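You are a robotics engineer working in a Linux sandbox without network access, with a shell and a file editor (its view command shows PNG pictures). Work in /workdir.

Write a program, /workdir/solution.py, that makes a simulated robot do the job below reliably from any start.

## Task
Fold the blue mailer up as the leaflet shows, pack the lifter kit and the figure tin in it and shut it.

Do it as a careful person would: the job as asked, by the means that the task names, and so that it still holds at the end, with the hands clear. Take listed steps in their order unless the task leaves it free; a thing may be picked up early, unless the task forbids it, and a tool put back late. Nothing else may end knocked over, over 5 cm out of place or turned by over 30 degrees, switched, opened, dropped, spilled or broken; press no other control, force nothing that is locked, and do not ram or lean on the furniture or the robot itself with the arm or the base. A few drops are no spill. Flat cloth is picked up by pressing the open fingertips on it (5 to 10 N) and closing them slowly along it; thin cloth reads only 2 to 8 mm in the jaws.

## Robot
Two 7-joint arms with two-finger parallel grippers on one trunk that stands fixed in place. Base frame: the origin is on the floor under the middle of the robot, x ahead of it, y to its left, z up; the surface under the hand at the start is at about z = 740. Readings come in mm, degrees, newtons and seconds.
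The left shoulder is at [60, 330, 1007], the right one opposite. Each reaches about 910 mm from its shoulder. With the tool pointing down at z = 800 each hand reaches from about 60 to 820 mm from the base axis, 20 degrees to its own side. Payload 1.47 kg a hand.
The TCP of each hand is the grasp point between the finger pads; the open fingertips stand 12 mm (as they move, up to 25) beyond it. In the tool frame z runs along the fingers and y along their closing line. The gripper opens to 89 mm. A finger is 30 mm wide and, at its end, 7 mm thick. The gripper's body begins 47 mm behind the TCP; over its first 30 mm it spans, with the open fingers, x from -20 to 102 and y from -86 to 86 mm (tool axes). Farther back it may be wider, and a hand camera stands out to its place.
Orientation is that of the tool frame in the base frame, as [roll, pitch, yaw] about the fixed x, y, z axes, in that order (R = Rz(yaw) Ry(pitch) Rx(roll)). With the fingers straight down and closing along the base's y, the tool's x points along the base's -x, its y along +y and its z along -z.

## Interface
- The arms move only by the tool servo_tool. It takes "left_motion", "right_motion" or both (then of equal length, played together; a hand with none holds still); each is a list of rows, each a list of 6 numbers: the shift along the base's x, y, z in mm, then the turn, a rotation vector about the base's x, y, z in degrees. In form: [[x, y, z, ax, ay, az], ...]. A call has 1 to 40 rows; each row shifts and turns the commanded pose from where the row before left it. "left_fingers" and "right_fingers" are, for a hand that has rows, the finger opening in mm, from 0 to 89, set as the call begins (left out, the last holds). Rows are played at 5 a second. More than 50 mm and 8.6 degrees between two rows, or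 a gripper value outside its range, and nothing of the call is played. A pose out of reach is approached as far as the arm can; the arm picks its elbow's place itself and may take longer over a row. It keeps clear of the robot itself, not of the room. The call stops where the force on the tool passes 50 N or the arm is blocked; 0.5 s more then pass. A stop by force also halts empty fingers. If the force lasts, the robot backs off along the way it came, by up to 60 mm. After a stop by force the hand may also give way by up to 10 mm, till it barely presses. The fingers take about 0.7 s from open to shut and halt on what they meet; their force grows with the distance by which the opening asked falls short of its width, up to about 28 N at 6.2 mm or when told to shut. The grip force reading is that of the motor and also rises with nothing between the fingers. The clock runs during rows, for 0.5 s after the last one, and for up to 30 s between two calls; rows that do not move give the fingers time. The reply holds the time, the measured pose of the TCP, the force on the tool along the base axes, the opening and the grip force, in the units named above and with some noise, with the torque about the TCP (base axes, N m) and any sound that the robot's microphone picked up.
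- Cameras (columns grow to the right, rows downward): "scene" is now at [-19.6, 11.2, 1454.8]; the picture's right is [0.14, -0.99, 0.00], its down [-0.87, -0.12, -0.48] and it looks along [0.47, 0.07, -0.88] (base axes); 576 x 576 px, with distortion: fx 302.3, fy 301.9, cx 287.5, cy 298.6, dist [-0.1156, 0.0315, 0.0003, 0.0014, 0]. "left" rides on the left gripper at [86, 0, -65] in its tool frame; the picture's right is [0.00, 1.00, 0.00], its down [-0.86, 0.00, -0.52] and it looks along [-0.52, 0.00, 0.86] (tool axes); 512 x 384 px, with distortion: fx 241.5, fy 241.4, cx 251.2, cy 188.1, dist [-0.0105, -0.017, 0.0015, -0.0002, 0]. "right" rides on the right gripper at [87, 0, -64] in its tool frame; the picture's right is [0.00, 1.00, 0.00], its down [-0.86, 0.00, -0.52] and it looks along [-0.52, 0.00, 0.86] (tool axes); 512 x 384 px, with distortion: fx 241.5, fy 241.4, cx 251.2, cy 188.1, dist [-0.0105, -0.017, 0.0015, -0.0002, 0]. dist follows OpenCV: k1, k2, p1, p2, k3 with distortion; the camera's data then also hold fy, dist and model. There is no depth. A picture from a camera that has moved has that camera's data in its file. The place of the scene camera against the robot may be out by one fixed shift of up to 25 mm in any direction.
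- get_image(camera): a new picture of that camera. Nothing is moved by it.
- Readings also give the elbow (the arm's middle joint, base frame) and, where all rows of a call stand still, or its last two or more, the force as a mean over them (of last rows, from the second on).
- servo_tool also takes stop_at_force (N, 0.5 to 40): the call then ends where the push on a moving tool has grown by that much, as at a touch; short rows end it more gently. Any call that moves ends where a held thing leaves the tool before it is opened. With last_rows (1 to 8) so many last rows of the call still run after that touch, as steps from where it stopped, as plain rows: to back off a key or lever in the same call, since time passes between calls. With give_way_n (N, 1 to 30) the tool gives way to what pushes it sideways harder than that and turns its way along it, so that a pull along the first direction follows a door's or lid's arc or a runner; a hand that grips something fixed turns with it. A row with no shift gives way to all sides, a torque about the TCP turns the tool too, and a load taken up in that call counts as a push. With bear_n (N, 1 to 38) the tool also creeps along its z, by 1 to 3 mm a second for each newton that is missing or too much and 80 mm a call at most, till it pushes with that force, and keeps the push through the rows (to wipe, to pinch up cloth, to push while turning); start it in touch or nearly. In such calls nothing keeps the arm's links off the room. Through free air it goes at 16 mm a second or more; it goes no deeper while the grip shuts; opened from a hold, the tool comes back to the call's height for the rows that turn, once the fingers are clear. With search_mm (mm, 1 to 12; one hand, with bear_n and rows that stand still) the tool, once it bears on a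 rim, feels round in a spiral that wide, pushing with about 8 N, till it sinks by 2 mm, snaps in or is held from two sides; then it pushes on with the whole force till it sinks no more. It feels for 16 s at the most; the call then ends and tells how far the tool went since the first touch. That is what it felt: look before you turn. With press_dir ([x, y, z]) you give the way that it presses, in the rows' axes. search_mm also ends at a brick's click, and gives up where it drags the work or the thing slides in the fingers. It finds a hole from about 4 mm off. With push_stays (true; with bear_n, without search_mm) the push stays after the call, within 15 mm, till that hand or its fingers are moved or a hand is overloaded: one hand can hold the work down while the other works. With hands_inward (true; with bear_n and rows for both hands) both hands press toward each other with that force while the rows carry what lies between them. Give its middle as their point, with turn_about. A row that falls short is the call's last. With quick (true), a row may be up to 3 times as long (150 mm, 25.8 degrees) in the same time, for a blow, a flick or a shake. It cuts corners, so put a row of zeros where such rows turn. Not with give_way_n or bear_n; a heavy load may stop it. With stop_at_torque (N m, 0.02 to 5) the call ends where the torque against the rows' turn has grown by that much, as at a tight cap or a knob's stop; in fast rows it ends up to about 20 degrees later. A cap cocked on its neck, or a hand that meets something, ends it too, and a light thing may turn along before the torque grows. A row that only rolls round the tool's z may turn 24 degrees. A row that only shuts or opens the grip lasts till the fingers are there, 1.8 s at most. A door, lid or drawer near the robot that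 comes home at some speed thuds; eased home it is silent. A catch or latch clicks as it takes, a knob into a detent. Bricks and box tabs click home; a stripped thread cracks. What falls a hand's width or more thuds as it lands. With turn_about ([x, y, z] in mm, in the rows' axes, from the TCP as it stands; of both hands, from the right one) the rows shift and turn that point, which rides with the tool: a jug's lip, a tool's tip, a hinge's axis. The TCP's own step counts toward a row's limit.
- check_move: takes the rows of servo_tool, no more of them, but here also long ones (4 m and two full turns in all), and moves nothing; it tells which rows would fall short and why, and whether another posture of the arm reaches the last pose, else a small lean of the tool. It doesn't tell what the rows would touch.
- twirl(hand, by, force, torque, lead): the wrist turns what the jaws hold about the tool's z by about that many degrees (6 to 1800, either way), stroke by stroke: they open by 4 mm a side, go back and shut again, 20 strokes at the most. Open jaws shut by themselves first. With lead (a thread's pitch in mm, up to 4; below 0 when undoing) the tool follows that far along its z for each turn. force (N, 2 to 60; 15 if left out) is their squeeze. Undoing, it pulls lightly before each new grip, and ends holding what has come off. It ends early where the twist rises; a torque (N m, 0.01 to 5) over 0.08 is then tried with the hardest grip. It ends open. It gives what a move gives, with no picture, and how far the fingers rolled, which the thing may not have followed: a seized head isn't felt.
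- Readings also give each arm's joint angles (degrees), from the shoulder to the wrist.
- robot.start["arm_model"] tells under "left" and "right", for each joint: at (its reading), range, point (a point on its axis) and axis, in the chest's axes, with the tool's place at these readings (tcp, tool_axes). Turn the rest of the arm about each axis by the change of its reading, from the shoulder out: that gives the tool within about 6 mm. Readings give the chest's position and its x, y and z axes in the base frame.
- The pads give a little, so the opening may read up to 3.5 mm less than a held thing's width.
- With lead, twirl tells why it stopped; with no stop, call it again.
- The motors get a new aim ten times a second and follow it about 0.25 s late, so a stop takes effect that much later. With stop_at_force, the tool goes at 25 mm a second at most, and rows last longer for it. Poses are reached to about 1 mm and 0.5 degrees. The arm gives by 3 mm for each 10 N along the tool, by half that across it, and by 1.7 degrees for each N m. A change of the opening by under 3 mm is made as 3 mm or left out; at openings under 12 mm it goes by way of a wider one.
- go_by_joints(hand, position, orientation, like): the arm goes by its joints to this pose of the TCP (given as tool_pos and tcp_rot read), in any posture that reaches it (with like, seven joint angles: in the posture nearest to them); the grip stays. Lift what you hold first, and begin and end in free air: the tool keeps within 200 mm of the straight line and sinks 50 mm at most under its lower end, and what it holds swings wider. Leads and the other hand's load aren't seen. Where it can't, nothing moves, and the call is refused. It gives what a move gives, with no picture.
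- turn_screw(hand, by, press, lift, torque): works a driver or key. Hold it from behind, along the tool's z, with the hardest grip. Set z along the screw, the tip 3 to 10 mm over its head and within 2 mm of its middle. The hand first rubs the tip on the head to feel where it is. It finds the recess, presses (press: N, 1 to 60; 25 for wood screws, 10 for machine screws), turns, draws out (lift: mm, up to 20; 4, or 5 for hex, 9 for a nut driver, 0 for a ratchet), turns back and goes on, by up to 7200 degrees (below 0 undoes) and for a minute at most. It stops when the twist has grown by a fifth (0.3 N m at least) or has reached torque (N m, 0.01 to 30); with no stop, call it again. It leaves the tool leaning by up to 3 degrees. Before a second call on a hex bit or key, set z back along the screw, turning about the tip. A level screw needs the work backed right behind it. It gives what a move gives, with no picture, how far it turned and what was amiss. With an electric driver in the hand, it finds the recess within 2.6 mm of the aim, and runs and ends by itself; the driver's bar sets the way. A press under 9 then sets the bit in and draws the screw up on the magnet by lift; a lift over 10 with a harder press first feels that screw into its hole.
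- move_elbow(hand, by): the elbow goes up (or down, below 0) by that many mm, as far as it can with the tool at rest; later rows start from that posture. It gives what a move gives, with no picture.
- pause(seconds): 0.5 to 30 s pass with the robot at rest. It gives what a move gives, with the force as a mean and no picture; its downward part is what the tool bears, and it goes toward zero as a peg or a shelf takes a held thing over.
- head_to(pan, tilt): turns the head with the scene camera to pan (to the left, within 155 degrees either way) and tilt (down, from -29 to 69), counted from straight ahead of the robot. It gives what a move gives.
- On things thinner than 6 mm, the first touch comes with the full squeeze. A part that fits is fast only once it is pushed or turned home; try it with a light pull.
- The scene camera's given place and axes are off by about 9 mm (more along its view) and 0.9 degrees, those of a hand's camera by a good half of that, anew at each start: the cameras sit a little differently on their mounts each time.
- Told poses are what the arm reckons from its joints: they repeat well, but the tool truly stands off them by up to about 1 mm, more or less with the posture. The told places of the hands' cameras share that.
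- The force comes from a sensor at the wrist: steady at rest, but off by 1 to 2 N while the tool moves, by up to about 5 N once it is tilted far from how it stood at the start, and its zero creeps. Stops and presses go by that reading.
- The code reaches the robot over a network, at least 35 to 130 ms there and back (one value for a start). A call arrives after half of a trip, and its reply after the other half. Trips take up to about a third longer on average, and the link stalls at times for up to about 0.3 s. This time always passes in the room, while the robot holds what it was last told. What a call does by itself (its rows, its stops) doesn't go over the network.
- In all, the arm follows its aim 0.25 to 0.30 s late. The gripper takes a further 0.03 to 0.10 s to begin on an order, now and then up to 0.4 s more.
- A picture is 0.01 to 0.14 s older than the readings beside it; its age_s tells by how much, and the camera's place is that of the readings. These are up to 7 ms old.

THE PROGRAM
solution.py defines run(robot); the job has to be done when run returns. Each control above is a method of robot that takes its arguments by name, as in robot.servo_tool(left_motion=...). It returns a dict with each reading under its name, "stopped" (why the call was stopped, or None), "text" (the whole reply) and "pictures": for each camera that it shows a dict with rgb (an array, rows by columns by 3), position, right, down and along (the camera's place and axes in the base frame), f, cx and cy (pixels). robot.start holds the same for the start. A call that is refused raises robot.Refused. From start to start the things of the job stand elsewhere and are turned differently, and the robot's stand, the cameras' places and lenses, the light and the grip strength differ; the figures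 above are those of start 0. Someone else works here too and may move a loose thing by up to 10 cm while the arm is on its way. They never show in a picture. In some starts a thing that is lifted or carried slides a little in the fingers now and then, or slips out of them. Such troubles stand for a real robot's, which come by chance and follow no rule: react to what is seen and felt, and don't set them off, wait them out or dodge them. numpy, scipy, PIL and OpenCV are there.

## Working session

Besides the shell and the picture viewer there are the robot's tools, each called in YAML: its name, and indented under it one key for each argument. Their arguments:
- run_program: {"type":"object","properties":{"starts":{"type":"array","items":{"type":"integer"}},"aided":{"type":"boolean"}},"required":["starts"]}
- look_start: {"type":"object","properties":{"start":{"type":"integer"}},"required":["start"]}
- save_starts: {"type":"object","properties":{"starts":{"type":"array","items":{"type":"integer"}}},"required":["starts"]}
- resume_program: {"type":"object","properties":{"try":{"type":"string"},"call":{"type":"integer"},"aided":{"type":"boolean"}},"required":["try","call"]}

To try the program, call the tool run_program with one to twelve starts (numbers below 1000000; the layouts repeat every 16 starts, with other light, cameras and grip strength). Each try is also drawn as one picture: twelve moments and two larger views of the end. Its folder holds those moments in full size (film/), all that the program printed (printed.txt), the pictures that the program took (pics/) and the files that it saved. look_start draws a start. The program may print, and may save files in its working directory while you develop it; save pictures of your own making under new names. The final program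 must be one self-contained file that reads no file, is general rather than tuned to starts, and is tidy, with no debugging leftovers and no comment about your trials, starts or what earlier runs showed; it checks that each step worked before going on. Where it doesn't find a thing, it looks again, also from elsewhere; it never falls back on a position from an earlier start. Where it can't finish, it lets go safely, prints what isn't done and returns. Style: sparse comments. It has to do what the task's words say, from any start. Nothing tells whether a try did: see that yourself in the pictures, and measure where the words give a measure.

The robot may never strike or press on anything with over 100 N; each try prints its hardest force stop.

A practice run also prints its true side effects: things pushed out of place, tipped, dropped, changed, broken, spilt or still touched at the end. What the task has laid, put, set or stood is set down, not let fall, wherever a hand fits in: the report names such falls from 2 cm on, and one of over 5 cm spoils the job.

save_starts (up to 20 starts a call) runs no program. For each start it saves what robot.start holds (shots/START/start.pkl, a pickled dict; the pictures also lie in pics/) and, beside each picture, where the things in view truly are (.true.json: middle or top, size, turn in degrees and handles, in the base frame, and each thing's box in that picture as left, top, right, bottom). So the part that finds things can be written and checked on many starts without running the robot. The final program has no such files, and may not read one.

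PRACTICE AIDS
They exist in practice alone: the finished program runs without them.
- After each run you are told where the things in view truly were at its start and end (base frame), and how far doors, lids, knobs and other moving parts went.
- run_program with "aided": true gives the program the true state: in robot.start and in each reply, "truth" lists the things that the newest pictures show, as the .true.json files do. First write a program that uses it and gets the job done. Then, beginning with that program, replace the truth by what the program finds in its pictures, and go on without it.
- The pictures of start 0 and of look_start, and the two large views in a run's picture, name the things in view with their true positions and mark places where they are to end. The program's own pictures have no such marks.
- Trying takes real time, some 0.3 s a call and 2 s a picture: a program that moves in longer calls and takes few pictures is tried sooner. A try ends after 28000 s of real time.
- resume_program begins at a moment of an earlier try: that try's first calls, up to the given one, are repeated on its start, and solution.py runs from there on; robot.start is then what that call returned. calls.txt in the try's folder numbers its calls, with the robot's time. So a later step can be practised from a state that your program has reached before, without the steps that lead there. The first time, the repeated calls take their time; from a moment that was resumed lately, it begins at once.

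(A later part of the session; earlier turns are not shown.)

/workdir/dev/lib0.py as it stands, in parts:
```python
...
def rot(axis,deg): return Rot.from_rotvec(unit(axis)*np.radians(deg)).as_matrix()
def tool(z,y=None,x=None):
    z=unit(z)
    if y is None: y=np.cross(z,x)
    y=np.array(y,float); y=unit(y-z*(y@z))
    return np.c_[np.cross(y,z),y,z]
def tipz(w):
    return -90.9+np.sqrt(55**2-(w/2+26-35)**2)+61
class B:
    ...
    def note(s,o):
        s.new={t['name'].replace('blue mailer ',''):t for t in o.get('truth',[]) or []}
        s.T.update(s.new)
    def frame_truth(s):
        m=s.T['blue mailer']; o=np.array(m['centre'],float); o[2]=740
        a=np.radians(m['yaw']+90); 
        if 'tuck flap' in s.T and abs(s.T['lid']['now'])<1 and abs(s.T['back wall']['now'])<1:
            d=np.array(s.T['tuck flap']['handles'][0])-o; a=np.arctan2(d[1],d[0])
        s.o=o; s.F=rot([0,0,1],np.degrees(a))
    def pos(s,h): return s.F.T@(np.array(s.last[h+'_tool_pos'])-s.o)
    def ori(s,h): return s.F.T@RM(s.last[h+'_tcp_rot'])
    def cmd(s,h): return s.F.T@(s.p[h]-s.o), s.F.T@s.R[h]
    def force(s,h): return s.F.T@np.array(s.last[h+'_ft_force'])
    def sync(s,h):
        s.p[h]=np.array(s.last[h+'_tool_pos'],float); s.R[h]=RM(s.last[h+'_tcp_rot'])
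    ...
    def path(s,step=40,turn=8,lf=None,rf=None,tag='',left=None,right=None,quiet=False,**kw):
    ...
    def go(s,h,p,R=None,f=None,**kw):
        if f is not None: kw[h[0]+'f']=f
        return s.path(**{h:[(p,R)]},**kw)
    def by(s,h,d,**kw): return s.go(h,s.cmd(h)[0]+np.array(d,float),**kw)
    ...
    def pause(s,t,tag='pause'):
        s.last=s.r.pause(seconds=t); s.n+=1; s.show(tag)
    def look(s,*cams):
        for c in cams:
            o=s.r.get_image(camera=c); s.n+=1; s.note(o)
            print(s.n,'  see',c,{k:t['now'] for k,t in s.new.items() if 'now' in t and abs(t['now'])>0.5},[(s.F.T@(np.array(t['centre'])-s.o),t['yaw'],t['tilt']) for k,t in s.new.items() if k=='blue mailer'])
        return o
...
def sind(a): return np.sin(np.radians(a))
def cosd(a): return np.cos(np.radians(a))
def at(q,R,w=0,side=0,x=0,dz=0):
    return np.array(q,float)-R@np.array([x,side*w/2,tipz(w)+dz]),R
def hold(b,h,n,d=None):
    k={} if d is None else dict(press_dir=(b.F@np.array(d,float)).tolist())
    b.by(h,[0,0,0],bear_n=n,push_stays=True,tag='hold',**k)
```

run_program:
  starts: [9]
  aided: true

```text
start 9: the program ran to its end; ended at 51 s after 38 calls; force stops 0; side effects: swap box is still touched; picture: runs/011_start9/film.png
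truly, at the start (base frame, mm): blue mailer middle [391.0, 98.0, 741.0], turned -96.0 degrees; lifter kit middle [457.0, -238.0, 759.0], turned 113.0 degrees; blue mailer inside top [395.0, 98.0, 743.0], turned -96.0 degrees; figure tin middle [551.0, -204.0, 758.0], turned 106.0 degrees; swap goods board middle [504.0, -221.0, 745.0], turned 110.0 degrees; blue mailer right inner wall middle [372.0, -90.0, 741.0], turned to -0.0 degrees (shut 90.0, open 0.0); blue mailer back wall middle [473.0, 90.0, 741.0], turned to -0.0 degrees (shut 90.0, open 0.0); blue mailer left back ear middle [483.0, 197.0, 741.0], turned to 0.0 degrees (shut 90.0, open 0.0); blue mailer left outer wall middle [403.0, 218.0, 741.0], turned to -0.0 degrees (shut 90.0, open 0.0); blue mailer right wall top middle [375.0, -56.0, 741.0], turned to -0.0 degrees (shut 90.0, open 0.0); blue mailer right back ear middle [461.0, -17.0, 741.0], turned to 0.0 degrees (shut 90.0, open 0.0); blue mailer left wall top middle [406.0, 252.0, 741.0], turned to -0.0 degrees (shut 90.0, open 0.0); blue mailer right lid wing middle [544.0, -18.0, 741.0], turned to 0.0 degrees (shut 90.0, open 0.0); blue mailer lid middle [554.0, 82.0, 741.0], turned to -0.0 degrees (shut 90.0, open 0.0); blue mailer left lid wing middle [564.0, 181.0, 741.0], turned to 0.0 degrees (shut 90.0, open 0.0); blue mailer right outer wall middle [379.0, -21.0, 741.0], turned to -0.0 degrees (shut 90.0, open 0.0)
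truly, at the end (base frame, mm): blue mailer middle [392.0, 99.0, 741.0], turned -96.0 degrees; lifter kit middle [457.0, -238.0, 759.0], turned 113.0 degrees; blue mailer inside top [396.0, 99.0, 743.0], turned -96.0 degrees; blue mailer back wall middle [475.0, 91.0, 741.0], turned to 0.0 degrees (shut 90.0, open 0.0); blue mailer front wall middle [310.0, 108.0, 741.0], turned to 0.0 degrees (shut 90.0, open 0.0); blue mailer left outer wall middle [404.0, 219.0, 742.0], turned to 0.0 degrees (shut 90.0, open 0.0); blue mailer left front ear middle [322.0, 215.0, 742.0], turned to 0.0 degrees (shut 90.0, open 0.0); blue mailer left back ear middle [484.0, 198.0, 742.0], turned to 0.0 degrees (shut 90.0, open 0.0); blue mailer right outer wall middle [380.0, -20.0, 742.0], turned to 0.0 degrees (shut 90.0, open 0.0); blue mailer right back ear middle [462.0, -16.0, 742.0], turned to 0.0 degrees (shut 90.0, open 0.0); blue mailer left wall top middle [408.0, 254.0, 742.0], turned to -0.0 degrees (shut 90.0, open 0.0); blue mailer lid middle [556.0, 83.0, 741.0], turned to -0.0 degrees (shut 90.0, open 0.0); blue mailer right front ear middle [300.0, 1.0, 742.0], turned to 0.0 degrees (shut 90.0, open 0.0); blue mailer right wall top middle [376.0, -55.0, 742.0], turned to -0.0 degrees (shut 90.0, open 0.0); blue mailer left lid wing middle [566.0, 182.0, 742.0], turned to 0.0 degrees (shut 90.0, open 0.0); blue mailer left inner wall middle [411.0, 287.0, 742.0], turned to -0.0 degrees (shut 90.0, open 0.0)
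truly, parts that move: blue mailer right inner wall turns from 90 (shut) to 0 (open) degrees: -0 at the start, -0 to -0 on the way, -0 at the end; blue mailer back wall turns from 90 (shut) to 0 (open) degrees: -0 at the start, -0 to -0 on the way, 0 at the end; blue mailer left back ear turns from 90 (shut) to 0 (open) degrees: 0 at the start, 0 to 0 on the way, 0 at the end; blue mailer left outer wall turns from 90 (shut) to 0 (open) degrees: -0 at the start, -0 to -0 on the way, 0 at the end; blue mailer right wall top turns from 90 (shut) to 0 (open) degrees: -0 at the start, -0 to -0 on the way, -0 at the end; blue mailer right back ear turns from 90 (shut) to 0 (open) degrees: 0 at the start, 0 to 0 on the way, 0 at the end; blue mailer left wall top turns from 90 (shut) to 0 (open) degrees: -0 at the start, -0 to -0 on the way, -0 at the end; blue mailer right lid wing turns from 90 (shut) to 0 (open) degrees: 0 at the start, 0 to 0 on the way, 0 at the end
. 0.] F[-2.3 -3.  10.3] w30.3 
7 table l [-123.4   26.7   24.2] e[0.6 0.7 0. ] F[-0.7  0.6  1.9] w0.0 STOP
8  l [-119.6   26.5   25.8] e[-0.6  0.5  1.6] F[-4.   0.6  6.1] w0.0 
9  l [-117.9   26.1   26.5] e[-0.5  0.1  2.3] F[-5.1  0.3  8. ] w0.0 
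10  l [-116.8   26.3   26.8] e[-0.8  0.3  2.6] F[-5.9 -1.   8.2] w0.0 
11  l [-115.2   26.3   26.9] e[-0.2  0.3  2.7] F[-4.7  1.4  8.8] w0.0 
12  l [-113.8   26.4   27.1] e[-0.2  0.4  2.9] F[-4.5 -0.1  7.8] w0.0 
13  l [-112.9   26.2   26.9] e[-0.8  0.2  2.7] F[-4.7 -0.2  8.3] w0.0 
14  l [-110.6   26.2   27.3] e[-0.   0.2  3.1] F[-4.7 -0.2  8.1] w0.0 
15 th3 l [-109.1   26.7   27.4] e[ 0.4  0.7 -0.1] F[ 0.2 -0.1 -0.1] w0.0 
     M 5.556627680484803
16 th6 l [-107.7   26.4   30.4] e[ 0.5  0.4 -0.3] F[-0.3 -0.  -0.1] w0.0 
     M 8.1649339474682
17   see left {} [(array([0.9, 1.1, 1. ]), -96.0, 0)]
18 th9 l [-106.5   26.1   33.9] e[0.3 0.1 0.1] F[-0.3 -0.2 -0.3] w0.0 
     M 21.231836345863147
19 th12 l [-104.8   26.6   36.7] e[ 0.5  0.6 -0.2] F[-0.4  0.1 -0.3] w0.0 
     M 23.645415043894864
20   see left {} [(array([0.9, 1.1, 1. ]), -96.0, 0)]
21 th16 l [-103.2   26.2   40.3] e[ 0.   0.2 -0.6] F[-0.4  0.1 -0.1] w0.0 
     M 13.041144920791961
22 th20 l [-100.    26.6   44.8] e[0.9 0.6 0. ] F[-0.2 -0.  -0.2] w0.0 
     M 15.997989274753513
23   see left {} [(array([0.9, 1.1, 1. ]), -96.0, 0)]
24 th25 l [-97.7  26.4  49.2] e[ 0.5  0.4 -0.4] F[-0.2 -0.  -0.2] w0.0 
     M 16.582636271503194
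25 th30 l [-94.8  26.9  53.5] e[ 0.2  0.9 -0.6] F[-0.2 -0.  -0.3] w0.0 
     M 22.45373816700993
26   see left {} [(array([0.9, 1.1, 1. ]), -96.0, 0)]
27 th40 l [-89.1  26.9  62.1] e[-1.   0.9 -0.6] F[-0.2 -0.  -0.2] w0.0 
     M 17.56638493779596
28 th50 l [-80.5  26.9  69.7] e[-0.1  0.9 -0.7] F[ 0.  -0.1 -0.4] w0.0 
     M 15.56923118945128
29 th60 l [-71.3  26.6  76. ] e[ 0.2  0.6 -0.6] F[-0.3  0.1 -0.1] w0.0 
     M 19.839799891466615
30   see left {} [(array([0.9, 1.1, 1. ]), -96.0, 0)]
31 th75 l [-56.2  26.7  81.9] e[ 0.2  0.7 -0.9] F[-0.2 -0.1 -0.2] w0.0 
     M 14.612125719030288
32 th90 l [-43.9  26.6  82.8] e[-3.7  0.6 -2.2] F[-2.3  0.5 -0.4] w0.0 
     M 141.3198808810974
33   see left {} [(array([0.9, 1.1, 1. ]), -96.0, 0)]
35   see left {} [(array([0.9, 1.1, 1. ]), -96.0, 0)]
36 pause l [-93.9  25.8  83.5] e[-3.7 -0.2 -1.5] F[-0.1 -0.   0. ] w0.0 | r [16.7  9.8 30.9] e[ 1.6  1.3 -0.6] F[-5.2 -6.9 28.6] w31.2 
37   see left {} [(array([0.9, 1.1, 1. ]), -96.0, 0)]
38   see scene {} [(array([0.9, 1.1, 1. ]), -96.0, 0)]
```

```bash
cd /workdir; cat > dev/e3.py <<'EOF'
def run(robot):
    b=B(robot); b.frame_truth()
    Rr=rot(U,25)@tool(D,x=V)
    b.path(left=[([-150,40,120],tool(D,x=-V))],right=[([30,-65,150],Rr)],lf=0,rf=0,quiet=True)
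    b.path(right=[at([38,-10,30],Rr,0,0,-15),at([38,-10,8],Rr,0,0,-15)],quiet=True)
    o=b.by('right',[0,0,-10],stop_at_force=3,step=2,quiet=True)
    hold(b,'right',30,D)
    for name,R,w,side,x,off in (('inner',rot(V,-2.8)@tool(D,x=-V),85,1,0,0),('outer',tool(D,x=-V),0,0,0,6),('side',tool(D,x=-U),0,0,-15,0)):
        print(name)
        p,R=at([-119-off,40,5],R,w,side,x)
        b.go('left',p+[0,0,20],R,f=w,quiet=True); b.go('left',p,R,quiet=True)
        b.by('left',[0,0,-8],stop_at_force=2,step=1,quiet=True)
        b.look('left')
        for k in range(12):
            Rm=b.ori('left'); w_=b.last['left_gripper_width']
            q=b.pos('left')+Rm@np.array([x,side*w_/2,tipz(w_)])+[off,0,0]
            print('   edge',q,b.force('left'),w_,b.F.T@np.array(b.last['left_moment']))
            if b.force('left')[0]<-7 or b.force('left')[2]>5: break
            b.by('left',[0.9,0,0],step=1,quiet=True)
        b.look('left')
        b.by('left',[-10,0,10],quiet=True)
EOF
cat dev/lib0.py dev/e3.py > solution.py
```

```text
(no output)
```

run_program:
  starts: [9]
  aided: true

```text
start 9: the program ran to its end; ended at 52 s after 58 calls; force stops 0; side effects: swap box is still touched; picture: runs/012_start9/film.png
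truly, at the start (base frame, mm): blue mailer middle [391.0, 98.0, 741.0], turned -96.0 degrees; lifter kit middle [457.0, -238.0, 759.0], turned 113.0 degrees; blue mailer inside top [395.0, 98.0, 743.0], turned -96.0 degrees; figure tin middle [551.0, -204.0, 758.0], turned 106.0 degrees; swap goods board middle [504.0, -221.0, 745.0], turned 110.0 degrees; blue mailer right inner wall middle [372.0, -90.0, 741.0], turned to -0.0 degrees (shut 90.0, open 0.0); blue mailer back wall middle [473.0, 90.0, 741.0], turned to -0.0 degrees (shut 90.0, open 0.0); blue mailer left back ear middle [483.0, 197.0, 741.0], turned to 0.0 degrees (shut 90.0, open 0.0); blue mailer left outer wall middle [403.0, 218.0, 741.0], turned to -0.0 degrees (shut 90.0, open 0.0); blue mailer right wall top middle [375.0, -56.0, 741.0], turned to -0.0 degrees (shut 90.0, open 0.0); blue mailer right back ear middle [461.0, -17.0, 741.0], turned to 0.0 degrees (shut 90.0, open 0.0); blue mailer left wall top middle [406.0, 252.0, 741.0], turned to -0.0 degrees (shut 90.0, open 0.0); blue mailer right lid wing middle [544.0, -18.0, 741.0], turned to 0.0 degrees (shut 90.0, open 0.0); blue mailer lid middle [554.0, 82.0, 741.0], turned to -0.0 degrees (shut 90.0, open 0.0); blue mailer left lid wing middle [564.0, 181.0, 741.0], turned to 0.0 degrees (shut 90.0, open 0.0); blue mailer right outer wall middle [379.0, -21.0, 741.0], turned to -0.0 degrees (shut 90.0, open 0.0)
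truly, at the end (base frame, mm): blue mailer middle [395.0, 101.0, 741.0], turned -96.0 degrees; lifter kit middle [457.0, -238.0, 759.0], turned 113.0 degrees; blue mailer inside top [399.0, 100.0, 743.0], turned -96.0 degrees; blue mailer back wall middle [478.0, 92.0, 742.0], turned to 0.0 degrees (shut 90.0, open 0.0); blue mailer front wall middle [313.0, 110.0, 742.0], turned to 1.2 degrees (shut 90.0, open 0.0); blue mailer left front ear middle [326.0, 217.0, 742.0], turned to 0.0 degrees (shut 90.0, open 0.0); blue mailer right back ear middle [465.0, -15.0, 742.0], turned to 0.0 degrees (shut 90.0, open 0.0); blue mailer right outer wall middle [382.0, -18.0, 742.0], turned to 0.0 degrees (shut 90.0, open 0.0); blue mailer left back ear middle [488.0, 199.0, 742.0], turned to 0.0 degrees (shut 90.0, open 0.0); blue mailer lid middle [559.0, 83.0, 742.0], turned to -0.0 degrees (shut 90.0, open 0.0); blue mailer left outer wall middle [408.0, 220.0, 742.0], turned to 0.0 degrees (shut 90.0, open 0.0); blue mailer right wall top middle [378.0, -53.0, 742.0], turned to -0.0 degrees (shut 90.0, open 0.0); blue mailer right front ear middle [303.0, 3.0, 742.0], turned to 0.0 degrees (shut 90.0, open 0.0); blue mailer right lid wing middle [548.0, -16.0, 742.0], turned to 0.0 degrees (shut 90.0, open 0.0); blue mailer left lid wing middle [569.0, 183.0, 742.0], turned to 0.0 degrees (shut 90.0, open 0.0); blue mailer left wall top middle [412.0, 255.0, 742.0], turned to -0.0 degrees (shut 90.0, open 0.0)
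truly, parts that move: blue mailer right inner wall turns from 90 (shut) to 0 (open) degrees: -0 at the start, -0 to -0 on the way, -0 at the end; blue mailer back wall turns from 90 (shut) to 0 (open) degrees: -0 at the start, -0 to -0 on the way, 0 at the end; blue mailer left back ear turns from 90 (shut) to 0 (open) degrees: 0 at the start, 0 to 0 on the way, 0 at the end; blue mailer left outer wall turns from 90 (shut) to 0 (open) degrees: -0 at the start, -0 to -0 on the way, 0 at the end; blue mailer right wall top turns from 90 (shut) to 0 (open) degrees: -0 at the start, -0 to -0 on the way, -0 at the end; blue mailer right back ear turns from 90 (shut) to 0 (open) degrees: 0 at the start, 0 to 0 on the way, 0 at the end; blue mailer left wall top turns from 90 (shut) to 0 (open) degrees: -0 at the start, -0 to -0 on the way, -0 at the end; blue mailer right lid wing turns from 90 (shut) to 0 (open) degrees: 0 at the start, 0 to 0 on the way, 0 at the end
84.9 [ 0. -0.  0.]
   edge [-115.6   40.5    0.5] [-0.   0.1 -0.2] 84.9 [-0. -0.  0.]
   edge [-115.5   40.3    0.2] [-0.7  0.4  1.5] 85.2 [-0.   0.1 -0. ]
   edge [-114.1   40.6    0.5] [ 0.2  0.4 -0.2] 84.9 [-0.  0.  0.]
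   edge [-113.7   40.7    0.4] [-0.8  0.4 -0.1] 84.9 [-0. -0.  0.]
   edge [-113.5   41.1    0.5] [-1.5  0.3 -0.3] 85.2 [-0. -0.  0.]
   edge [-112.8   41.2    0.5] [-2.7  0.7 -0.2] 85.2 [0. 0. 0.]
   edge [-112.7   41.1    0.4] [-3.5  1.8  0.2] 85.5 [ 0.   0.1 -0. ]
   edge [-111.9   41.2    0.1] [-4.1  1.6  0.7] 85.5 [ 0.   0.1 -0. ]
21   see left {} [(array([2.8, 2.3, 1. ]), -96.0, 0)]
outer
26   see left {'front wall': 1.2} [(array([2.8, 2.3, 1. ]), -96.0, 0)]
   edge [-118.9   40.5   -0.1] [-0.5 -0.1  0. ] 0.0 [ 0.  -0.1  0. ]
   edge [-117.5   40.     0.3] [-0.3 -0.1 -0.2] 0.0 [ 0. -0.  0.]
   edge [-117.1   39.8    0. ] [-0.4 -0.5  0.4] 0.0 [ 0. -0.  0.]
   edge [-116.3   40.     0. ] [-0.2 -0.1 -0.2] 0.0 [ 0. -0. -0.]
   edge [-115.5   40.2    0.2] [-0.1 -0.  -0.1] 0.0 [0. 0. 0.]
   edge [-113.6   40.1    0.1] [-0.4 -0.1 -0.1] 0.0 [ 0.  -0.1  0. ]
   edge [-113.7   40.     0.1] [-0.4 -0.1 -0.2] 0.0 [ 0.  -0.1  0. ]
   edge [-112.1   40.3    0. ] [-1.1 -0.4 -0.1] 0.0 [ 0. -0.  0.]
   edge [-112.    40.3    0. ] [-1.9 -0.2 -0.1] 0.0 [0. 0. 0.]
   edge [-111.9   40.3   -0.2] [-3.8 -0.7  0.1] 0.0 [0. 0. 0.]
   edge [-111.8   40.3   -0.2] [-4.6 -0.6  1. ] 0.0 [-0.   0.1  0. ]
   edge [-111.1   40.8   -0.1] [-6.  -0.4  1.7] 0.0 [-0.   0.1  0. ]
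39   see left {'front wall': 0.8} [(array([3.8, 2.4, 1. ]), -96.0, 0)]
side
44   see left {'front wall': 1.0} [(array([3.7, 3.4, 1. ]), -96.0, 0)]
   edge [-118.5   40.3    0.3] [-0.1 -0.1  0. ] 0.0 [ 0. -0. -0.]
   edge [-117.9   40.1    0.2] [-0.1 -0.2 -0.2] 0.0 [ 0. -0.  0.]
   edge [-116.    40.1    0.3] [-0.2 -0.1 -0.1] 0.0 [ 0. -0. -0.]
   edge [-116.1   40.1    0.3] [-0.1 -0.1 -0.1] 0.0 [ 0. -0. -0.]
   edge [-114.4   40.2    0.3] [-0.2 -0.2  0.2] 0.0 [ 0.1 -0.  -0. ]
   edge [-113.8   40.     0.3] [-0.8  0.1  2.1] 0.0 [0. 0. 0.]
   edge [-113.3   40.     0.2] [-0.2 -0.   0. ] 0.0 [ 0. -0.  0.]
   edge [-112.5   40.1    0.2] [-0.1  0.1  0.1] 0.0 [0. 0. 0.]
   edge [-111.3   40.6    0.2] [-0.   0.1  0. ] 0.0 [0. 0. 0.]
   edge [-111.    40.6    0.2] [-1.  -0.2  0.1] 0.0 [-0.  0. -0.]
   edge [-110.9   40.7   -0. ] [-3.5 -0.8  0.1] 0.0 [-0.   0.1 -0. ]
   edge [-110.7   40.8   -0.1] [-6.  -0.6  1.7] 0.0 [-0.1  0.1 -0. ]
57   see left {'front wall': 0.6} [(array([3.7, 3.4, 1. ]), -96.0, 0)]
```

```bash
cd /workdir; cat > dev/e3.py <<'EOF'
def run(robot):
    b=B(robot); b.frame_truth()
    Rr=rot(U,25)@tool(D,x=V)
    b.path(left=[([-150,40,120],tool(D,x=-V))],right=[([30,-65,150],Rr)],lf=0,rf=0,quiet=True)
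    b.path(right=[at([38,15,30],Rr,0,0,-15),at([38,15,8],Rr,0,0,-15)],quiet=True)
    o=b.by('right',[0,0,-10],stop_at_force=3,step=2,quiet=True)
    hold(b,'right',30,D)
    p,R=at([-124,28,5],tool(D,x=-V))
    b.go('left',p+[0,0,20],R,f=0,quiet=True); b.go('left',p,R,quiet=True)
    b.by('left',[0,0,-6],stop_at_force=2,step=1,tag='table')
    for k in range(16):
        f=-b.force('left')[0]
        if f>7.5 or b.force('left')[2]>5: break
        b.by('left',[0.9,0,0],quiet=f<1)
    L=62.5; t0=0
    for th in (3,6,9,12,16,20,25,30,40,50,60,70,80,90):
        f=b.force('left'); fr=-f[0]*cosd(t0)+f[2]*sind(t0)
        want=9 if t0<20 else 3
        dr=np.clip((want-fr)/4,-1,1) if t0<40 else 0
        b.by('left',[L*(cosd(t0)-cosd(th))+dr*cosd(t0),0,(L*(sind(th)-sind(t0))-dr*sind(t0))*(th<=50)],step=2,tag=f'th{th}'); t0=th
        f=b.force('left')
        if th in (6,12,20,30,50,70,90): b.look('left')
    b.by('left',[-50,0,0],step=5,quiet=True)
    b.look('left')
    b.pause(10)
    b.look('left','scene')
EOF
cat dev/lib0.py dev/e3.py > solution.py
```

```text
(no output)
```

run_program:
  starts: [9]
  aided: true

```text
start 9: the program ran to its end; ended at 51 s after 40 calls; force stops 0; side effects: swap box is still touched; picture: runs/013_start9/film.png
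truly, at the start (base frame, mm): blue mailer middle [391.0, 98.0, 741.0], turned -96.0 degrees; lifter kit middle [457.0, -238.0, 759.0], turned 113.0 degrees; blue mailer inside top [395.0, 98.0, 743.0], turned -96.0 degrees; figure tin middle [551.0, -204.0, 758.0], turned 106.0 degrees; swap goods board middle [504.0, -221.0, 745.0], turned 110.0 degrees; blue mailer right inner wall middle [372.0, -90.0, 741.0], turned to -0.0 degrees (shut 90.0, open 0.0); blue mailer back wall middle [473.0, 90.0, 741.0], turned to -0.0 degrees (shut 90.0, open 0.0); blue mailer left back ear middle [483.0, 197.0, 741.0], turned to 0.0 degrees (shut 90.0, open 0.0); blue mailer left outer wall middle [403.0, 218.0, 741.0], turned to -0.0 degrees (shut 90.0, open 0.0); blue mailer right wall top middle [375.0, -56.0, 741.0], turned to -0.0 degrees (shut 90.0, open 0.0); blue mailer right back ear middle [461.0, -17.0, 741.0], turned to 0.0 degrees (shut 90.0, open 0.0); blue mailer left wall top middle [406.0, 252.0, 741.0], turned to -0.0 degrees (shut 90.0, open 0.0); blue mailer right lid wing middle [544.0, -18.0, 741.0], turned to 0.0 degrees (shut 90.0, open 0.0); blue mailer lid middle [554.0, 82.0, 741.0], turned to -0.0 degrees (shut 90.0, open 0.0); blue mailer left lid wing middle [564.0, 181.0, 741.0], turned to 0.0 degrees (shut 90.0, open 0.0); blue mailer right outer wall middle [379.0, -21.0, 741.0], turned to -0.0 degrees (shut 90.0, open 0.0)
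truly, at the end (base frame, mm): blue mailer middle [393.0, 101.0, 741.0], turned -96.0 degrees; lifter kit middle [457.0, -238.0, 759.0], turned 113.0 degrees; blue mailer inside top [397.0, 100.0, 743.0], turned -96.0 degrees; blue mailer back wall middle [476.0, 92.0, 742.0], turned to 0.0 degrees (shut 90.0, open 0.0); blue mailer front wall middle [311.0, 109.0, 742.0], turned to 0.0 degrees (shut 90.0, open 0.0); blue mailer left back ear middle [485.0, 199.0, 742.0], turned to 0.0 degrees (shut 90.0, open 0.0); blue mailer left front ear middle [323.0, 216.0, 742.0], turned to 0.0 degrees (shut 90.0, open 0.0); blue mailer left outer wall middle [406.0, 220.0, 742.0], turned to 0.0 degrees (shut 90.0, open 0.0); blue mailer lid middle [557.0, 84.0, 742.0], turned to -0.0 degrees (shut 90.0, open 0.0); blue mailer right back ear middle [463.0, -15.0, 742.0], turned to 0.0 degrees (shut 90.0, open 0.0); blue mailer left wall top middle [409.0, 255.0, 742.0], turned to -0.0 degrees (shut 90.0, open 0.0); blue mailer right outer wall middle [381.0, -19.0, 742.0], turned to 0.0 degrees (shut 90.0, open 0.0); blue mailer right front ear middle [301.0, 2.0, 742.0], turned to 0.0 degrees (shut 90.0, open 0.0); blue mailer left lid wing middle [567.0, 183.0, 742.0], turned to 0.0 degrees (shut 90.0, open 0.0); blue mailer left inner wall middle [413.0, 288.0, 742.0], turned to -0.0 degrees (shut 90.0, open 0.0); blue mailer right wall top middle [377.0, -53.0, 742.0], turned to -0.0 degrees (shut 90.0, open 0.0)
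truly, parts that move: blue mailer right inner wall turns from 90 (shut) to 0 (open) degrees: -0 at the start, -0 to -0 on the way, -0 at the end; blue mailer back wall turns from 90 (shut) to 0 (open) degrees: -0 at the start, -0 to -0 on the way, 0 at the end; blue mailer left back ear turns from 90 (shut) to 0 (open) degrees: 0 at the start, 0 to 0 on the way, 0 at the end; blue mailer left outer wall turns from 90 (shut) to 0 (open) degrees: -0 at the start, -0 to -0 on the way, 0 at the end; blue mailer right wall top turns from 90 (shut) to 0 (open) degrees: -0 at the start, -0 to -0 on the way, -0 at the end; blue mailer right back ear turns from 90 (shut) to 0 (open) degrees: 0 at the start, 0 to 0 on the way, 0 at the end; blue mailer left wall top turns from 90 (shut) to 0 (open) degrees: -0 at the start, -0 to -0 on the way, -0 at the end; blue mailer right lid wing turns from 90 (shut) to 0 (open) degrees: 0 at the start, 0 to 0 on the way, 0 at the end
4 hold r [38.  19.2 31. ] e[0. 0. 0.] F[-2.6 -2.7  9.6] w0.0 
7 table l [-123.7   28.9   24.3] e[0.3 0.9 0. ] F[-0.3 -0.  -0.2] w0.0 STOP
13  l [-119.    28.5   25.2] e[-0.4  0.5  0.9] F[-2.4  0.7  4.2] w0.0 
14  l [-118.1   28.5   26.3] e[-0.4  0.5  2. ] F[-3.9  0.7  6. ] w0.0 
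15 th3 l [-116.4   28.2   27.5] e[ 0.2  0.2 -0.1] F[-0.1  0.1 -0.2] w0.0 
16 th6 l [-115.    28.1   31.1] e[0.4 0.1 0.3] F[ 0.2  0.2 -0.4] w0.0 
17   see left {} [(array([0.8, 2.1, 1. ]), -96.0, 0)]
18 th9 l [-113.4   28.5   33.5] e[ 0.5  0.5 -0.4] F[-0.3 -0.  -0.3] w0.0 
19 th12 l [-111.8   28.2   36.3] e[ 0.6  0.2 -0.7] F[-0.2 -0.2 -0.2] w0.0 
20   see left {} [(array([0.8, 2.1, 1. ]), -96.0, 0)]
21 th16 l [-109.7   28.    40.3] e[ 0.6 -0.  -0.7] F[-0.1  0.1 -0.2] w0.0 
22 th20 l [-107.9   27.9   43.9] e[ 0.1 -0.1 -1. ] F[-0.3 -0.   0. ] w0.0 
23   see left {} [(array([0.8, 2.1, 1. ]), -96.0, 0)]
24 th25 l [-105.8   27.7   48.7] e[-0.5 -0.3 -1. ] F[-0.1 -0.1 -0.3] w0.0 
25 th30 l [-101.9   28.    53.8] e[ 0.2  0.  -0.4] F[-0.2 -0.1 -0.1] w0.0 
26   see left {} [(array([1.8, 2.2, 1. ]), -96.0, 0)]
27 th40 l [-95.4  28.1  61.6] e[-0.2  0.1 -1.2] F[-0.2  0.2 -0.1] w0.0 
28 th50 l [-88.   28.5  69.5] e[-0.5  0.5 -1. ] F[-0.4  0.3 -0.2] w0.0 
29   see left {} [(array([1.8, 2.2, 1. ]), -96.0, 0)]
30 th60 l [-78.8  28.5  69.6] e[-0.2  0.5 -0.9] F[ 0.1  0.  -0.4] w0.0 
31 th70 l [-68.4  28.3  69.4] e[ 0.3  0.3 -1.1] F[-0.2 -0.  -0.1] w0.0 
32   see left {} [(array([1.8, 2.2, 1. ]), -96.0, 0)]
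33 th80 l [-58.5  28.2  70.2] e[-0.3  0.2 -0.3] F[-0.3  0.1 -0.1] w0.0 
34 th90 l [-47.8  28.3  70.7] e[-0.5  0.3  0.2] F[-3.7  0.9  2.6] w0.0 
35   see left {} [(array([1.8, 2.2, 1. ]), -96.0, 0)]
37   see left {} [(array([1.8, 2.2, 1. ]), -96.0, 0)]
38 pause l [-97.5  28.2  70.1] e[-0.2  0.2 -0.4] F[-0.2  0.1 -0.1] w0.0 | r [40.2 20.9 30.9] e[ 2.2  1.7 -0.1] F[-6.3 -6.1 29.7] w0.0 
39   see left {} [(array([1.7, 3.2, 1. ]), -96.0, 0)]
40   see scene {} [(array([1.7, 3.2, 1. ]), -96.0, 0)]
```

```bash
cd /workdir; cat > dev/e3.py <<'EOF'
def run(robot):
    b=B(robot); b.frame_truth()
    Rr=rot(U,25)@tool(D,x=V)
    b.path(left=[([-150,40,120],tool(D,x=-V))],right=[([30,-65,150],Rr)],lf=0,rf=0,quiet=True)
    b.path(right=[at([40,0,30],Rr,0,0,-15),at([40,0,8],Rr,0,0,-15)],quiet=True)
    o=b.by('right',[0,0,-10],stop_at_force=3,step=2,quiet=True)
    hold(b,'right',35,D)
    for name,R,w,side,x,off in (('inner',rot(V,-3)@tool(D,x=-V),80,1,0,0),('inner8',rot(V,-8)@tool(D,x=-V),40,1,0,0),('outer',tool(D,x=-V),0,0,0,6),('side',tool(D,x=-U),0,0,-15,0),('cornr',rot(V,3)@tool(D,x=-U-V),0,0,0,14.8)):
      for v in (0,28,-28,45):
        o=robot.get_image(camera='left'); b.note(o); m=b.F.T@(np.array(b.T['blue mailer']['centre'])-b.o)
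        p,R_=at([-119-off+m[0],v+m[1],5],R,w,side,x)
        b.go('left',p+[0,0,10],R,f=w,quiet=True); b.go('left',p,R,quiet=True)
        b.by('left',[0,0,-8],stop_at_force=2,step=1,quiet=True); z0=b.pos('left')[2]
        s=f'{name} v{v} {m[:2]} fw{b.T.get("front wall",{}).get("now")}'
        for d in (4.5,1.5,1.5):
            b.by('left',[d,0,0],step=0.75,quiet=True)
            s+=f" | dz {b.pos('left')[2]-z0:.1f} {b.force('left')[[0,2]]}"
        print(s)
        b.by('left',[-8,0,0],quiet=True); b.by('left',[0,0,8],quiet=True)
EOF
cat dev/lib0.py dev/e3.py > solution.py
```

```text
(no output)
```

run_program:
  starts: [9]
  aided: true

```text
start 9: the program ran to its end; ended at 184 s after 184 calls; force stops 0; side effects: swap box is still touched; picture: runs/014_start9/film.png
truly, at the start (base frame, mm): blue mailer middle [391.0, 98.0, 741.0], turned -96.0 degrees; lifter kit middle [457.0, -238.0, 759.0], turned 113.0 degrees; blue mailer inside top [395.0, 98.0, 743.0], turned -96.0 degrees; figure tin middle [551.0, -204.0, 758.0], turned 106.0 degrees; swap goods board middle [504.0, -221.0, 745.0], turned 110.0 degrees; blue mailer right inner wall middle [372.0, -90.0, 741.0], turned to -0.0 degrees (shut 90.0, open 0.0); blue mailer back wall middle [473.0, 90.0, 741.0], turned to -0.0 degrees (shut 90.0, open 0.0); blue mailer left back ear middle [483.0, 197.0, 741.0], turned to 0.0 degrees (shut 90.0, open 0.0); blue mailer left outer wall middle [403.0, 218.0, 741.0], turned to -0.0 degrees (shut 90.0, open 0.0); blue mailer right wall top middle [375.0, -56.0, 741.0], turned to -0.0 degrees (shut 90.0, open 0.0); blue mailer right back ear middle [461.0, -17.0, 741.0], turned to 0.0 degrees (shut 90.0, open 0.0);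 blue mailer left wall top middle [406.0, 252.0, 741.0], turned to -0.0 degrees (shut 90.0, open 0.0); blue mailer right lid wing middle [544.0, -18.0, 741.0], turned to 0.0 degrees (shut 90.0, open 0.0); blue mailer lid middle [554.0, 82.0, 741.0], turned to -0.0 degrees (shut 90.0, open 0.0); blue mailer left lid wing middle [564.0, 181.0, 741.0], turned to 0.0 degrees (shut 90.0, open 0.0); blue mailer right outer wall middle [379.0, -21.0, 741.0], turned to -0.0 degrees (shut 90.0, open 0.0)
truly, at the end (base frame, mm): blue mailer middle [397.0, 102.0, 741.0], turned -96.0 degrees; lifter kit middle [457.0, -238.0, 759.0], turned 113.0 degrees; blue mailer inside top [401.0, 101.0, 743.0], turned -96.0 degrees; blue mailer back wall middle [480.0, 93.0, 741.0], turned to 0.0 degrees (shut 90.0, open 0.0); blue mailer front wall middle [315.0, 110.0, 742.0], turned to -0.0 degrees (shut 90.0, open 0.0); blue mailer left front ear middle [327.0, 217.0, 742.0], turned to 0.0 degrees (shut 90.0, open 0.0); blue mailer left back ear middle [489.0, 201.0, 742.0], turned to 0.0 degrees (shut 90.0, open 0.0); blue mailer right back ear middle [468.0, -13.0, 742.0], turned to 0.0 degrees (shut 90.0, open 0.0); blue mailer left outer wall middle [409.0, 221.0, 742.0], turned to 0.0 degrees (shut 90.0, open 0.0); blue mailer lid middle [561.0, 85.0, 741.0], turned to -0.0 degrees (shut 90.0, open 0.0); blue mailer right outer wall middle [385.0, -18.0, 742.0], turned to 0.0 degrees (shut 90.0, open 0.0); blue mailer left lid wing middle [571.0, 185.0, 742.0], turned to 0.0 degrees (shut 90.0, open 0.0); blue mailer right lid wing middle [551.0, -14.0, 742.0], turned to 0.0 degrees (shut 90.0, open 0.0); blue mailer right wall top middle [382.0, -52.0, 742.0], turned to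 -0.0 degrees (shut 90.0, open 0.0); blue mailer right front ear middle [306.0, 3.0, 742.0], turned to -0.0 degrees (shut 90.0, open 0.0); blue mailer right inner wall middle [379.0, -86.0, 742.0], turned to -0.0 degrees (shut 90.0, open 0.0)
truly, parts that move: blue mailer right inner wall turns from 90 (shut) to 0 (open) degrees: -0 at the start, -0 to -0 on the way, -0 at the end; blue mailer back wall turns from 90 (shut) to 0 (open) degrees: -0 at the start, -0 to -0 on the way, 0 at the end; blue mailer left back ear turns from 90 (shut) to 0 (open) degrees: 0 at the start, 0 to 0 on the way, 0 at the end; blue mailer left outer wall turns from 90 (shut) to 0 (open) degrees: -0 at the start, -0 to -0 on the way, 0 at the end; blue mailer right wall top turns from 90 (shut) to 0 (open) degrees: -0 at the start, -0 to -0 on the way, -0 at the end; blue mailer right back ear turns from 90 (shut) to 0 (open) degrees: 0 at the start, 0 to 0 on the way, 0 at the end; blue mailer left wall top turns from 90 (shut) to 0 (open) degrees: -0 at the start, -0 to -0 on the way, -0 at the end; blue mailer right lid wing turns from 90 (shut) to 0 (open) degrees: 0 at the start, 0 to 0 on the way, 0 at the end
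4 hold r [39.7  3.6 31.1] e[0. 0. 0.] F[-2.4 -2.9 10. ] w0.0 
inner v0 [-0.1  1. ] fw0.0 | dz -0.1 [-6.5  2.6] | dz -0.2 [-8.  3.] | dz -0.1 [-10.2   3.5]
inner v28 [3.9 1.4] fw0.1 | dz -0.1 [-0.2  1. ] | dz 0.2 [0.  0.1] | dz -0.4 [-2.2  2.1]
   TEXT ['left hand out of reach, approached as far as the arm can: row 2 (row 2: the arm would meet the other arm; short by 3.0 mm and 0.0 degrees)', "left joints allow a turn about the tool's z of: [130.0, -210.0]"]
inner v-28 [4.8 2.5] fw0.1 | dz -0.2 [-7.6  1.8] | dz -0.1 [-9.2  1.9] | dz -0.1 [-10.2   2. ]
inner v45 [4.9 1.5] fw0.1 | dz -0.1 [-0.2  1.9] | dz 0.1 [0.2 0.2] | dz 0.3 [-0.9  2.1]
inner8 v0 [5.8 2.6] fw-0.0 | dz 0.2 [0.5 0.5] | dz 0.1 [0.3 0.4] | dz -0.2 [-0.8  2.4]
inner8 v28 [5.8 2.6] fw-0.0 | dz -0.3 [0.2 0.5] | dz -0.3 [-1.   3.9] | dz -0.5 [-1.1  3.3]
inner8 v-28 [5.8 2.6] fw-0.0 | dz -1.6 [-14.1  28.4] | dz 0.1 [-1.9  7.2] | dz -0.6 [-7.8 19.4]
inner8 v45 [5.8 2.6] fw-0.0 | dz 0.0 [0.2 0.5] | dz 0.0 [0.1 0.5] | dz -0.2 [0.2 0.4]
outer v0 [5.8 2.6] fw-0.0 | dz 0.0 [-0.   0.2] | dz 0.3 [-0.2  0.1] | dz 0.4 [-0.1 -0.1]
outer v28 [5.7 3.6] fw-0.0 | dz 0.5 [-0.   0.1] | dz 0.4 [-0.  0.] | dz 0.3 [0.2 0.1]
outer v-28 [5.7 3.6] fw-0.0 | dz 0.2 [-0.   0.4] | dz -0.1 [-0.   0.2] | dz 0.0 [-0.3  0. ]
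outer v45 [5.7 3.6] fw-0.0 | dz 0.5 [-0.3  0.2] | dz 0.3 [-0.1  0. ] | dz 0.0 [0. 0.]
side v0 [5.7 3.6] fw-0.0 | dz -0.2 [-0.6 -0.1] | dz 0.3 [-0.5 -0.3] | dz 0.0 [-0.6 -0.1]
side v28 [5.7 3.6] fw-0.0 | dz 0.1 [-0.4 -0.3] | dz -0.2 [-0.5 -0.3] | dz 0.3 [-0.6 -0.2]
side v-28 [5.7 3.6] fw-0.0 | dz 0.3 [-0.5 -0.1] | dz 0.4 [-0.3 -0.2] | dz 0.0 [-0.3 -0.1]
side v45 [5.7 3.6] fw-0.0 | dz 0.4 [-0.6 -0.1] | dz 0.1 [-0.5 -0.2] | dz 0.2 [-0.4 -0.1]
cornr v0 [5.7 3.6] fw-0.0 | dz 0.0 [-1.7  2.6] | dz 0.1 [-0.5  0. ] | dz -0.2 [-1.2  1.9]
cornr v28 [5.7 3.6] fw-0.0 | dz 0.0 [-0.7  0. ] | dz 0.3 [-0.7 -0.1] | dz 0.1 [-0.6  0. ]
cornr v-28 [5.5 4.6] fw-0.0 | dz 0.3 [-0.7  1.2] | dz 0.5 [-0.5 -0.1] | dz 0.2 [-0.4  0.1]
cornr v45 [5.5 4.6] fw-0.0 | dz 0.0 [-0.7 -0.2] | dz 0.3 [-0.6 -0.3] | dz 0.0 [-0.5 -0.2]
```

```bash
cd /workdir; cat > dev/e3.py <<'EOF'
def run(robot):
    b=B(robot); b.frame_truth()
    Rr=rot(U,25)@tool(D,x=V)
    b.path(left=[([-150,40,120],tool(D,x=-V))],right=[([30,-65,150],Rr)],lf=0,rf=0,quiet=True)
    b.path(right=[at([44,0,30],Rr,0,0,-15),at([44,0,8],Rr,0,0,-15)],quiet=True)
    o=b.by('right',[0,0,-10],stop_at_force=3,step=2,quiet=True)
    hold(b,'right',35,D)
    for name,R,w,side,x,off in (('inner',rot(V,-4)@tool(D,x=-V),60,1,0,0),('inner8',rot(V,-8)@tool(D,x=-V),40,1,0,0),('outer',tool(D,x=-V),0,0,0,6),('side',tool(D,x=-U),0,0,-15,0)):
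      for v in (28,-28,45):
        o=robot.get_image(camera='left'); b.note(o); m=b.F.T@(np.array(b.T['blue mailer']['centre'])-b.o)
        p,R_=at([-119-off+m[0],v+m[1],5],R,w,side,x)
        b.go('left',p+[0,0,10],R,f=w,quiet=True); e=b.pos('left')-b.cmd('left')[0]
        if np.linalg.norm(e)>1.5: b.sync('left')
        b.go('left',p,R,quiet=True)
        b.by('left',[0,0,-8],stop_at_force=2,step=1,quiet=True); z0=b.pos('left')[2]
        s=f'{name} v{v} {m[:2]} e{e}'
        for d in (4.5,1.5,1.5,1.5):
            b.by('left',[d,0,0],step=0.75,quiet=True)
            q=b.pos('left')+b.ori('left')@np.array([x,side*w/2,tipz(w)])+[off-m[0],0,0]
            s+=f" | u{q[0]:.1f} dz{b.pos('left')[2]-z0:.1f} {b.force('left')[[0,2]]}"
            if b.force('left')[0]<-7: break
        print(s)
        b.by('left',[-8,0,0],quiet=True); b.by('left',[0,0,8],quiet=True)
EOF
cat dev/lib0.py dev/e3.py > solution.py
```

```text
(no output)
```

run_program:
  starts: [9]
  aided: true

```text
start 9: the program ran to its end; ended at 131 s after 124 calls; force stops 0; side effects: swap box is still touched; picture: runs/015_start9/film.png
truly, at the start (base frame, mm): blue mailer middle [391.0, 98.0, 741.0], turned -96.0 degrees; lifter kit middle [457.0, -238.0, 759.0], turned 113.0 degrees; blue mailer inside top [395.0, 98.0, 743.0], turned -96.0 degrees; figure tin middle [551.0, -204.0, 758.0], turned 106.0 degrees; swap goods board middle [504.0, -221.0, 745.0], turned 110.0 degrees; blue mailer right inner wall middle [372.0, -90.0, 741.0], turned to -0.0 degrees (shut 90.0, open 0.0); blue mailer back wall middle [473.0, 90.0, 741.0], turned to -0.0 degrees (shut 90.0, open 0.0); blue mailer left back ear middle [483.0, 197.0, 741.0], turned to 0.0 degrees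 (shut 90.0, open 0.0); blue mailer left outer wall middle [403.0, 218.0, 741.0], turned to -0.0 degrees (shut 90.0, open 0.0); blue mailer right wall top middle [375.0, -56.0, 741.0], turned to -0.0 degrees (shut 90.0, open 0.0); blue mailer right back ear middle [461.0, -17.0, 741.0], turned to 0.0 degrees (shut 90.0, open 0.0); blue mailer left wall top middle [406.0, 252.0, 741.0], turned to -0.0 degrees (shut 90.0, open 0.0); blue mailer right lid wing middle [544.0, -18.0, 741.0], turned to 0.0 degrees (shut 90.0, open 0.0); blue mailer lid middle [554.0, 82.0, 741.0], turned to -0.0 degrees (shut 90.0, open 0.0); blue mailer left lid wing middle [564.0, 181.0, 741.0], turned to 0.0 degrees (shut 90.0, open 0.0); blue mailer right outer wall middle [379.0, -21.0, 741.0], turned to -0.0 degrees (shut 90.0, open 0.0)
truly, at the end (base frame, mm): blue mailer middle [396.0, 102.0, 741.0], turned -96.0 degrees; lifter kit middle [457.0, -238.0, 759.0], turned 113.0 degrees; blue mailer inside top [400.0, 102.0, 743.0], turned -96.0 degrees; blue mailer back wall middle [479.0, 93.0, 741.0], turned to 0.0 degrees (shut 90.0, open 0.0); blue mailer front wall middle [314.0, 111.0, 742.0], turned to 0.1 degrees (shut 90.0, open 0.0); blue mailer left front ear middle [326.0, 218.0, 742.0], turned to 0.0 degrees (shut 90.0, open 0.0); blue mailer left back ear middle [489.0, 200.0, 742.0], turned to 0.0 degrees (shut 90.0, open 0.0); blue mailer right back ear middle [466.0, -13.0, 742.0], turned to 0.0 degrees (shut 90.0, open 0.0); blue mailer lid middle [560.0, 85.0, 741.0], turned to -0.0 degrees (shut 90.0, open 0.0); blue mailer left outer wall middle [409.0, 222.0, 742.0], turned to 0.0 degrees (shut 90.0, open 0.0); blue mailer right outer wall middle [383.0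, -17.0, 742.0], turned to 0.0 degrees (shut 90.0, open 0.0); blue mailer left lid wing middle [570.0, 184.0, 741.0], turned to 0.0 degrees (shut 90.0, open 0.0); blue mailer left wall top middle [413.0, 256.0, 742.0], turned to -0.0 degrees (shut 90.0, open 0.0); blue mailer right front ear middle [304.0, 4.0, 742.0], turned to 0.0 degrees (shut 90.0, open 0.0); blue mailer right wall top middle [380.0, -52.0, 742.0], turned to -0.0 degrees (shut 90.0, open 0.0); blue mailer left inner wall middle [416.0, 290.0, 742.0], turned to -0.0 degrees (shut 90.0, open 0.0)
truly, parts that move: blue mailer right inner wall turns from 90 (shut) to 0 (open) degrees: -0 at the start, -0 to -0 on the way, -0 at the end; blue mailer back wall turns from 90 (shut) to 0 (open) degrees: -0 at the start, -0 to -0 on the way, 0 at the end; blue mailer left back ear turns from 90 (shut) to 0 (open) degrees: 0 at the start, 0 to 0 on the way, 0 at the end; blue mailer left outer wall turns from 90 (shut) to 0 (open) degrees: -0 at the start, -0 to -0 on the way, 0 at the end; blue mailer right wall top turns from 90 (shut) to 0 (open) degrees: -0 at the start, -0 to -0 on the way, -0 at the end; blue mailer right back ear turns from 90 (shut) to 0 (open) degrees: 0 at the start, 0 to 0 on the way, 0 at the end; blue mailer left wall top turns from 90 (shut) to 0 (open) degrees: -0 at the start, -0 to -0 on the way, -0 at the end; blue mailer right lid wing turns from 90 (shut) to 0 (open) degrees: 0 at the start, 0 to 0 on the way, 0 at the end
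4 hold r [43.6  4.3 30.9] e[0. 0. 0.] F[-2.6 -2.3 10.2] w0.0 
inner v28 [-0.1  1. ] e[-0.5  0.3 -0.7] | u-116.1 dz0.2 [-0.2  0.1] | u-113.7 dz0.2 [ 0.1 -0.2] | u-113.3 dz0.4 [-0.7  0. ] | u-112.6 dz-0.1 [-3.2  0.4]
inner v-28 [1.8 2.2] e[-1.1  0.2  0.2] | u-116.0 dz-0.2 [-0.6  1.4] | u-114.5 dz0.1 [-0.2  0.1] | u-114.1 dz0.0 [-2.7  0. ] | u-113.3 dz-0.3 [-4.6  1.1]
inner v45 [1.8 2.2] e[-0.9  0.3  0. ] | u-115.7 dz-0.2 [-0.6  1.9] | u-114.3 dz-0.1 [-0.9  2. ] | u-113.8 dz-0.3 [-2.5  0.4] | u-113.4 dz-0.5 [-5.   1.5]
inner8 v28 [2.7 3.3] e[-1.1 -0.4 -0. ] | u-116.3 dz0.4 [0.2 0.3] | u-114.3 dz0.6 [0.  1.4] | u-114.3 dz0.4 [-1.1  3.5] | u-112.3 dz1.3 [-3.7  9. ]
inner8 v-28 [2.7 3.3] e[-1.8 -1.5  0.5] | u-115.0 dz0.2 [0.3 0. ] | u-113.6 dz0.0 [-1.4  0.6] | u-113.4 dz0.0 [-3.4  1.9] | u-113.0 dz-0.5 [-5.5  3.6]
inner8 v45 [2.7 3.3] e[-0.8  1.5 -0.2] | u-114.8 dz0.4 [0.2 0.2] | u-113.8 dz0.1 [-1.6  0.5] | u-113.6 dz0.1 [-3.7  1.7] | u-112.9 dz-0.4 [-6.1  3.4]
outer v28 [3.7 3.4] e[-0.3 -1.1  0.2] | u-115.3 dz0.5 [-1.6 -0.3] | u-115.0 dz0.2 [-3.5  0.2] | u-114.9 dz0.1 [-5.9  1.2] | u-114.5 dz0.1 [-7.9  2.5]
outer v-28 [3.7 3.4] e[-1.2 -1.5  0.3] | u-114.8 dz0.1 [-2.1 -0.4] | u-114.6 dz0.1 [-4.2  0.3] | u-114.3 dz0.1 [-6.   1.4] | u-114.0 dz0.1 [-8.   2.4]
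outer v45 [3.6 4.4] e[-0.6  0.3  0.1] | u-114.8 dz0.3 [0.1 0.4] | u-114.6 dz0.4 [-2.7 -0.4] | u-114.4 dz0.4 [-3.7  0.6] | u-113.9 dz0.1 [-7.5  2.6]
side v28 [3.6 4.4] e[-1.6 -0.1 -0.3] | u-114.6 dz0.0 [-0.4 -0.2] | u-114.0 dz0.1 [-3.   0.5] | u-114.0 dz-0.1 [-5.8  2. ] | u-113.9 dz0.0 [-8.4  3.4]
side v-28 [4.6 4.5] e[-0.3 -0.4 -0.3] | u-114.8 dz0.1 [-0.4 -0.3] | u-114.7 dz0.1 [-3.8  0.4] | u-114.7 dz0.1 [-6.3  1.5] | u-114.6 dz0.2 [-8.4  2.3]
side v45 [4.6 4.5] e[-1.3 -0.5  0.4] | u-115.3 dz0.0 [-0.7  1. ] | u-114.7 dz-0.3 [-2.7  0.3] | u-114.6 dz-0.3 [-4.2  1.1] | u-114.5 dz-0.2 [-8.2  2.8]
```

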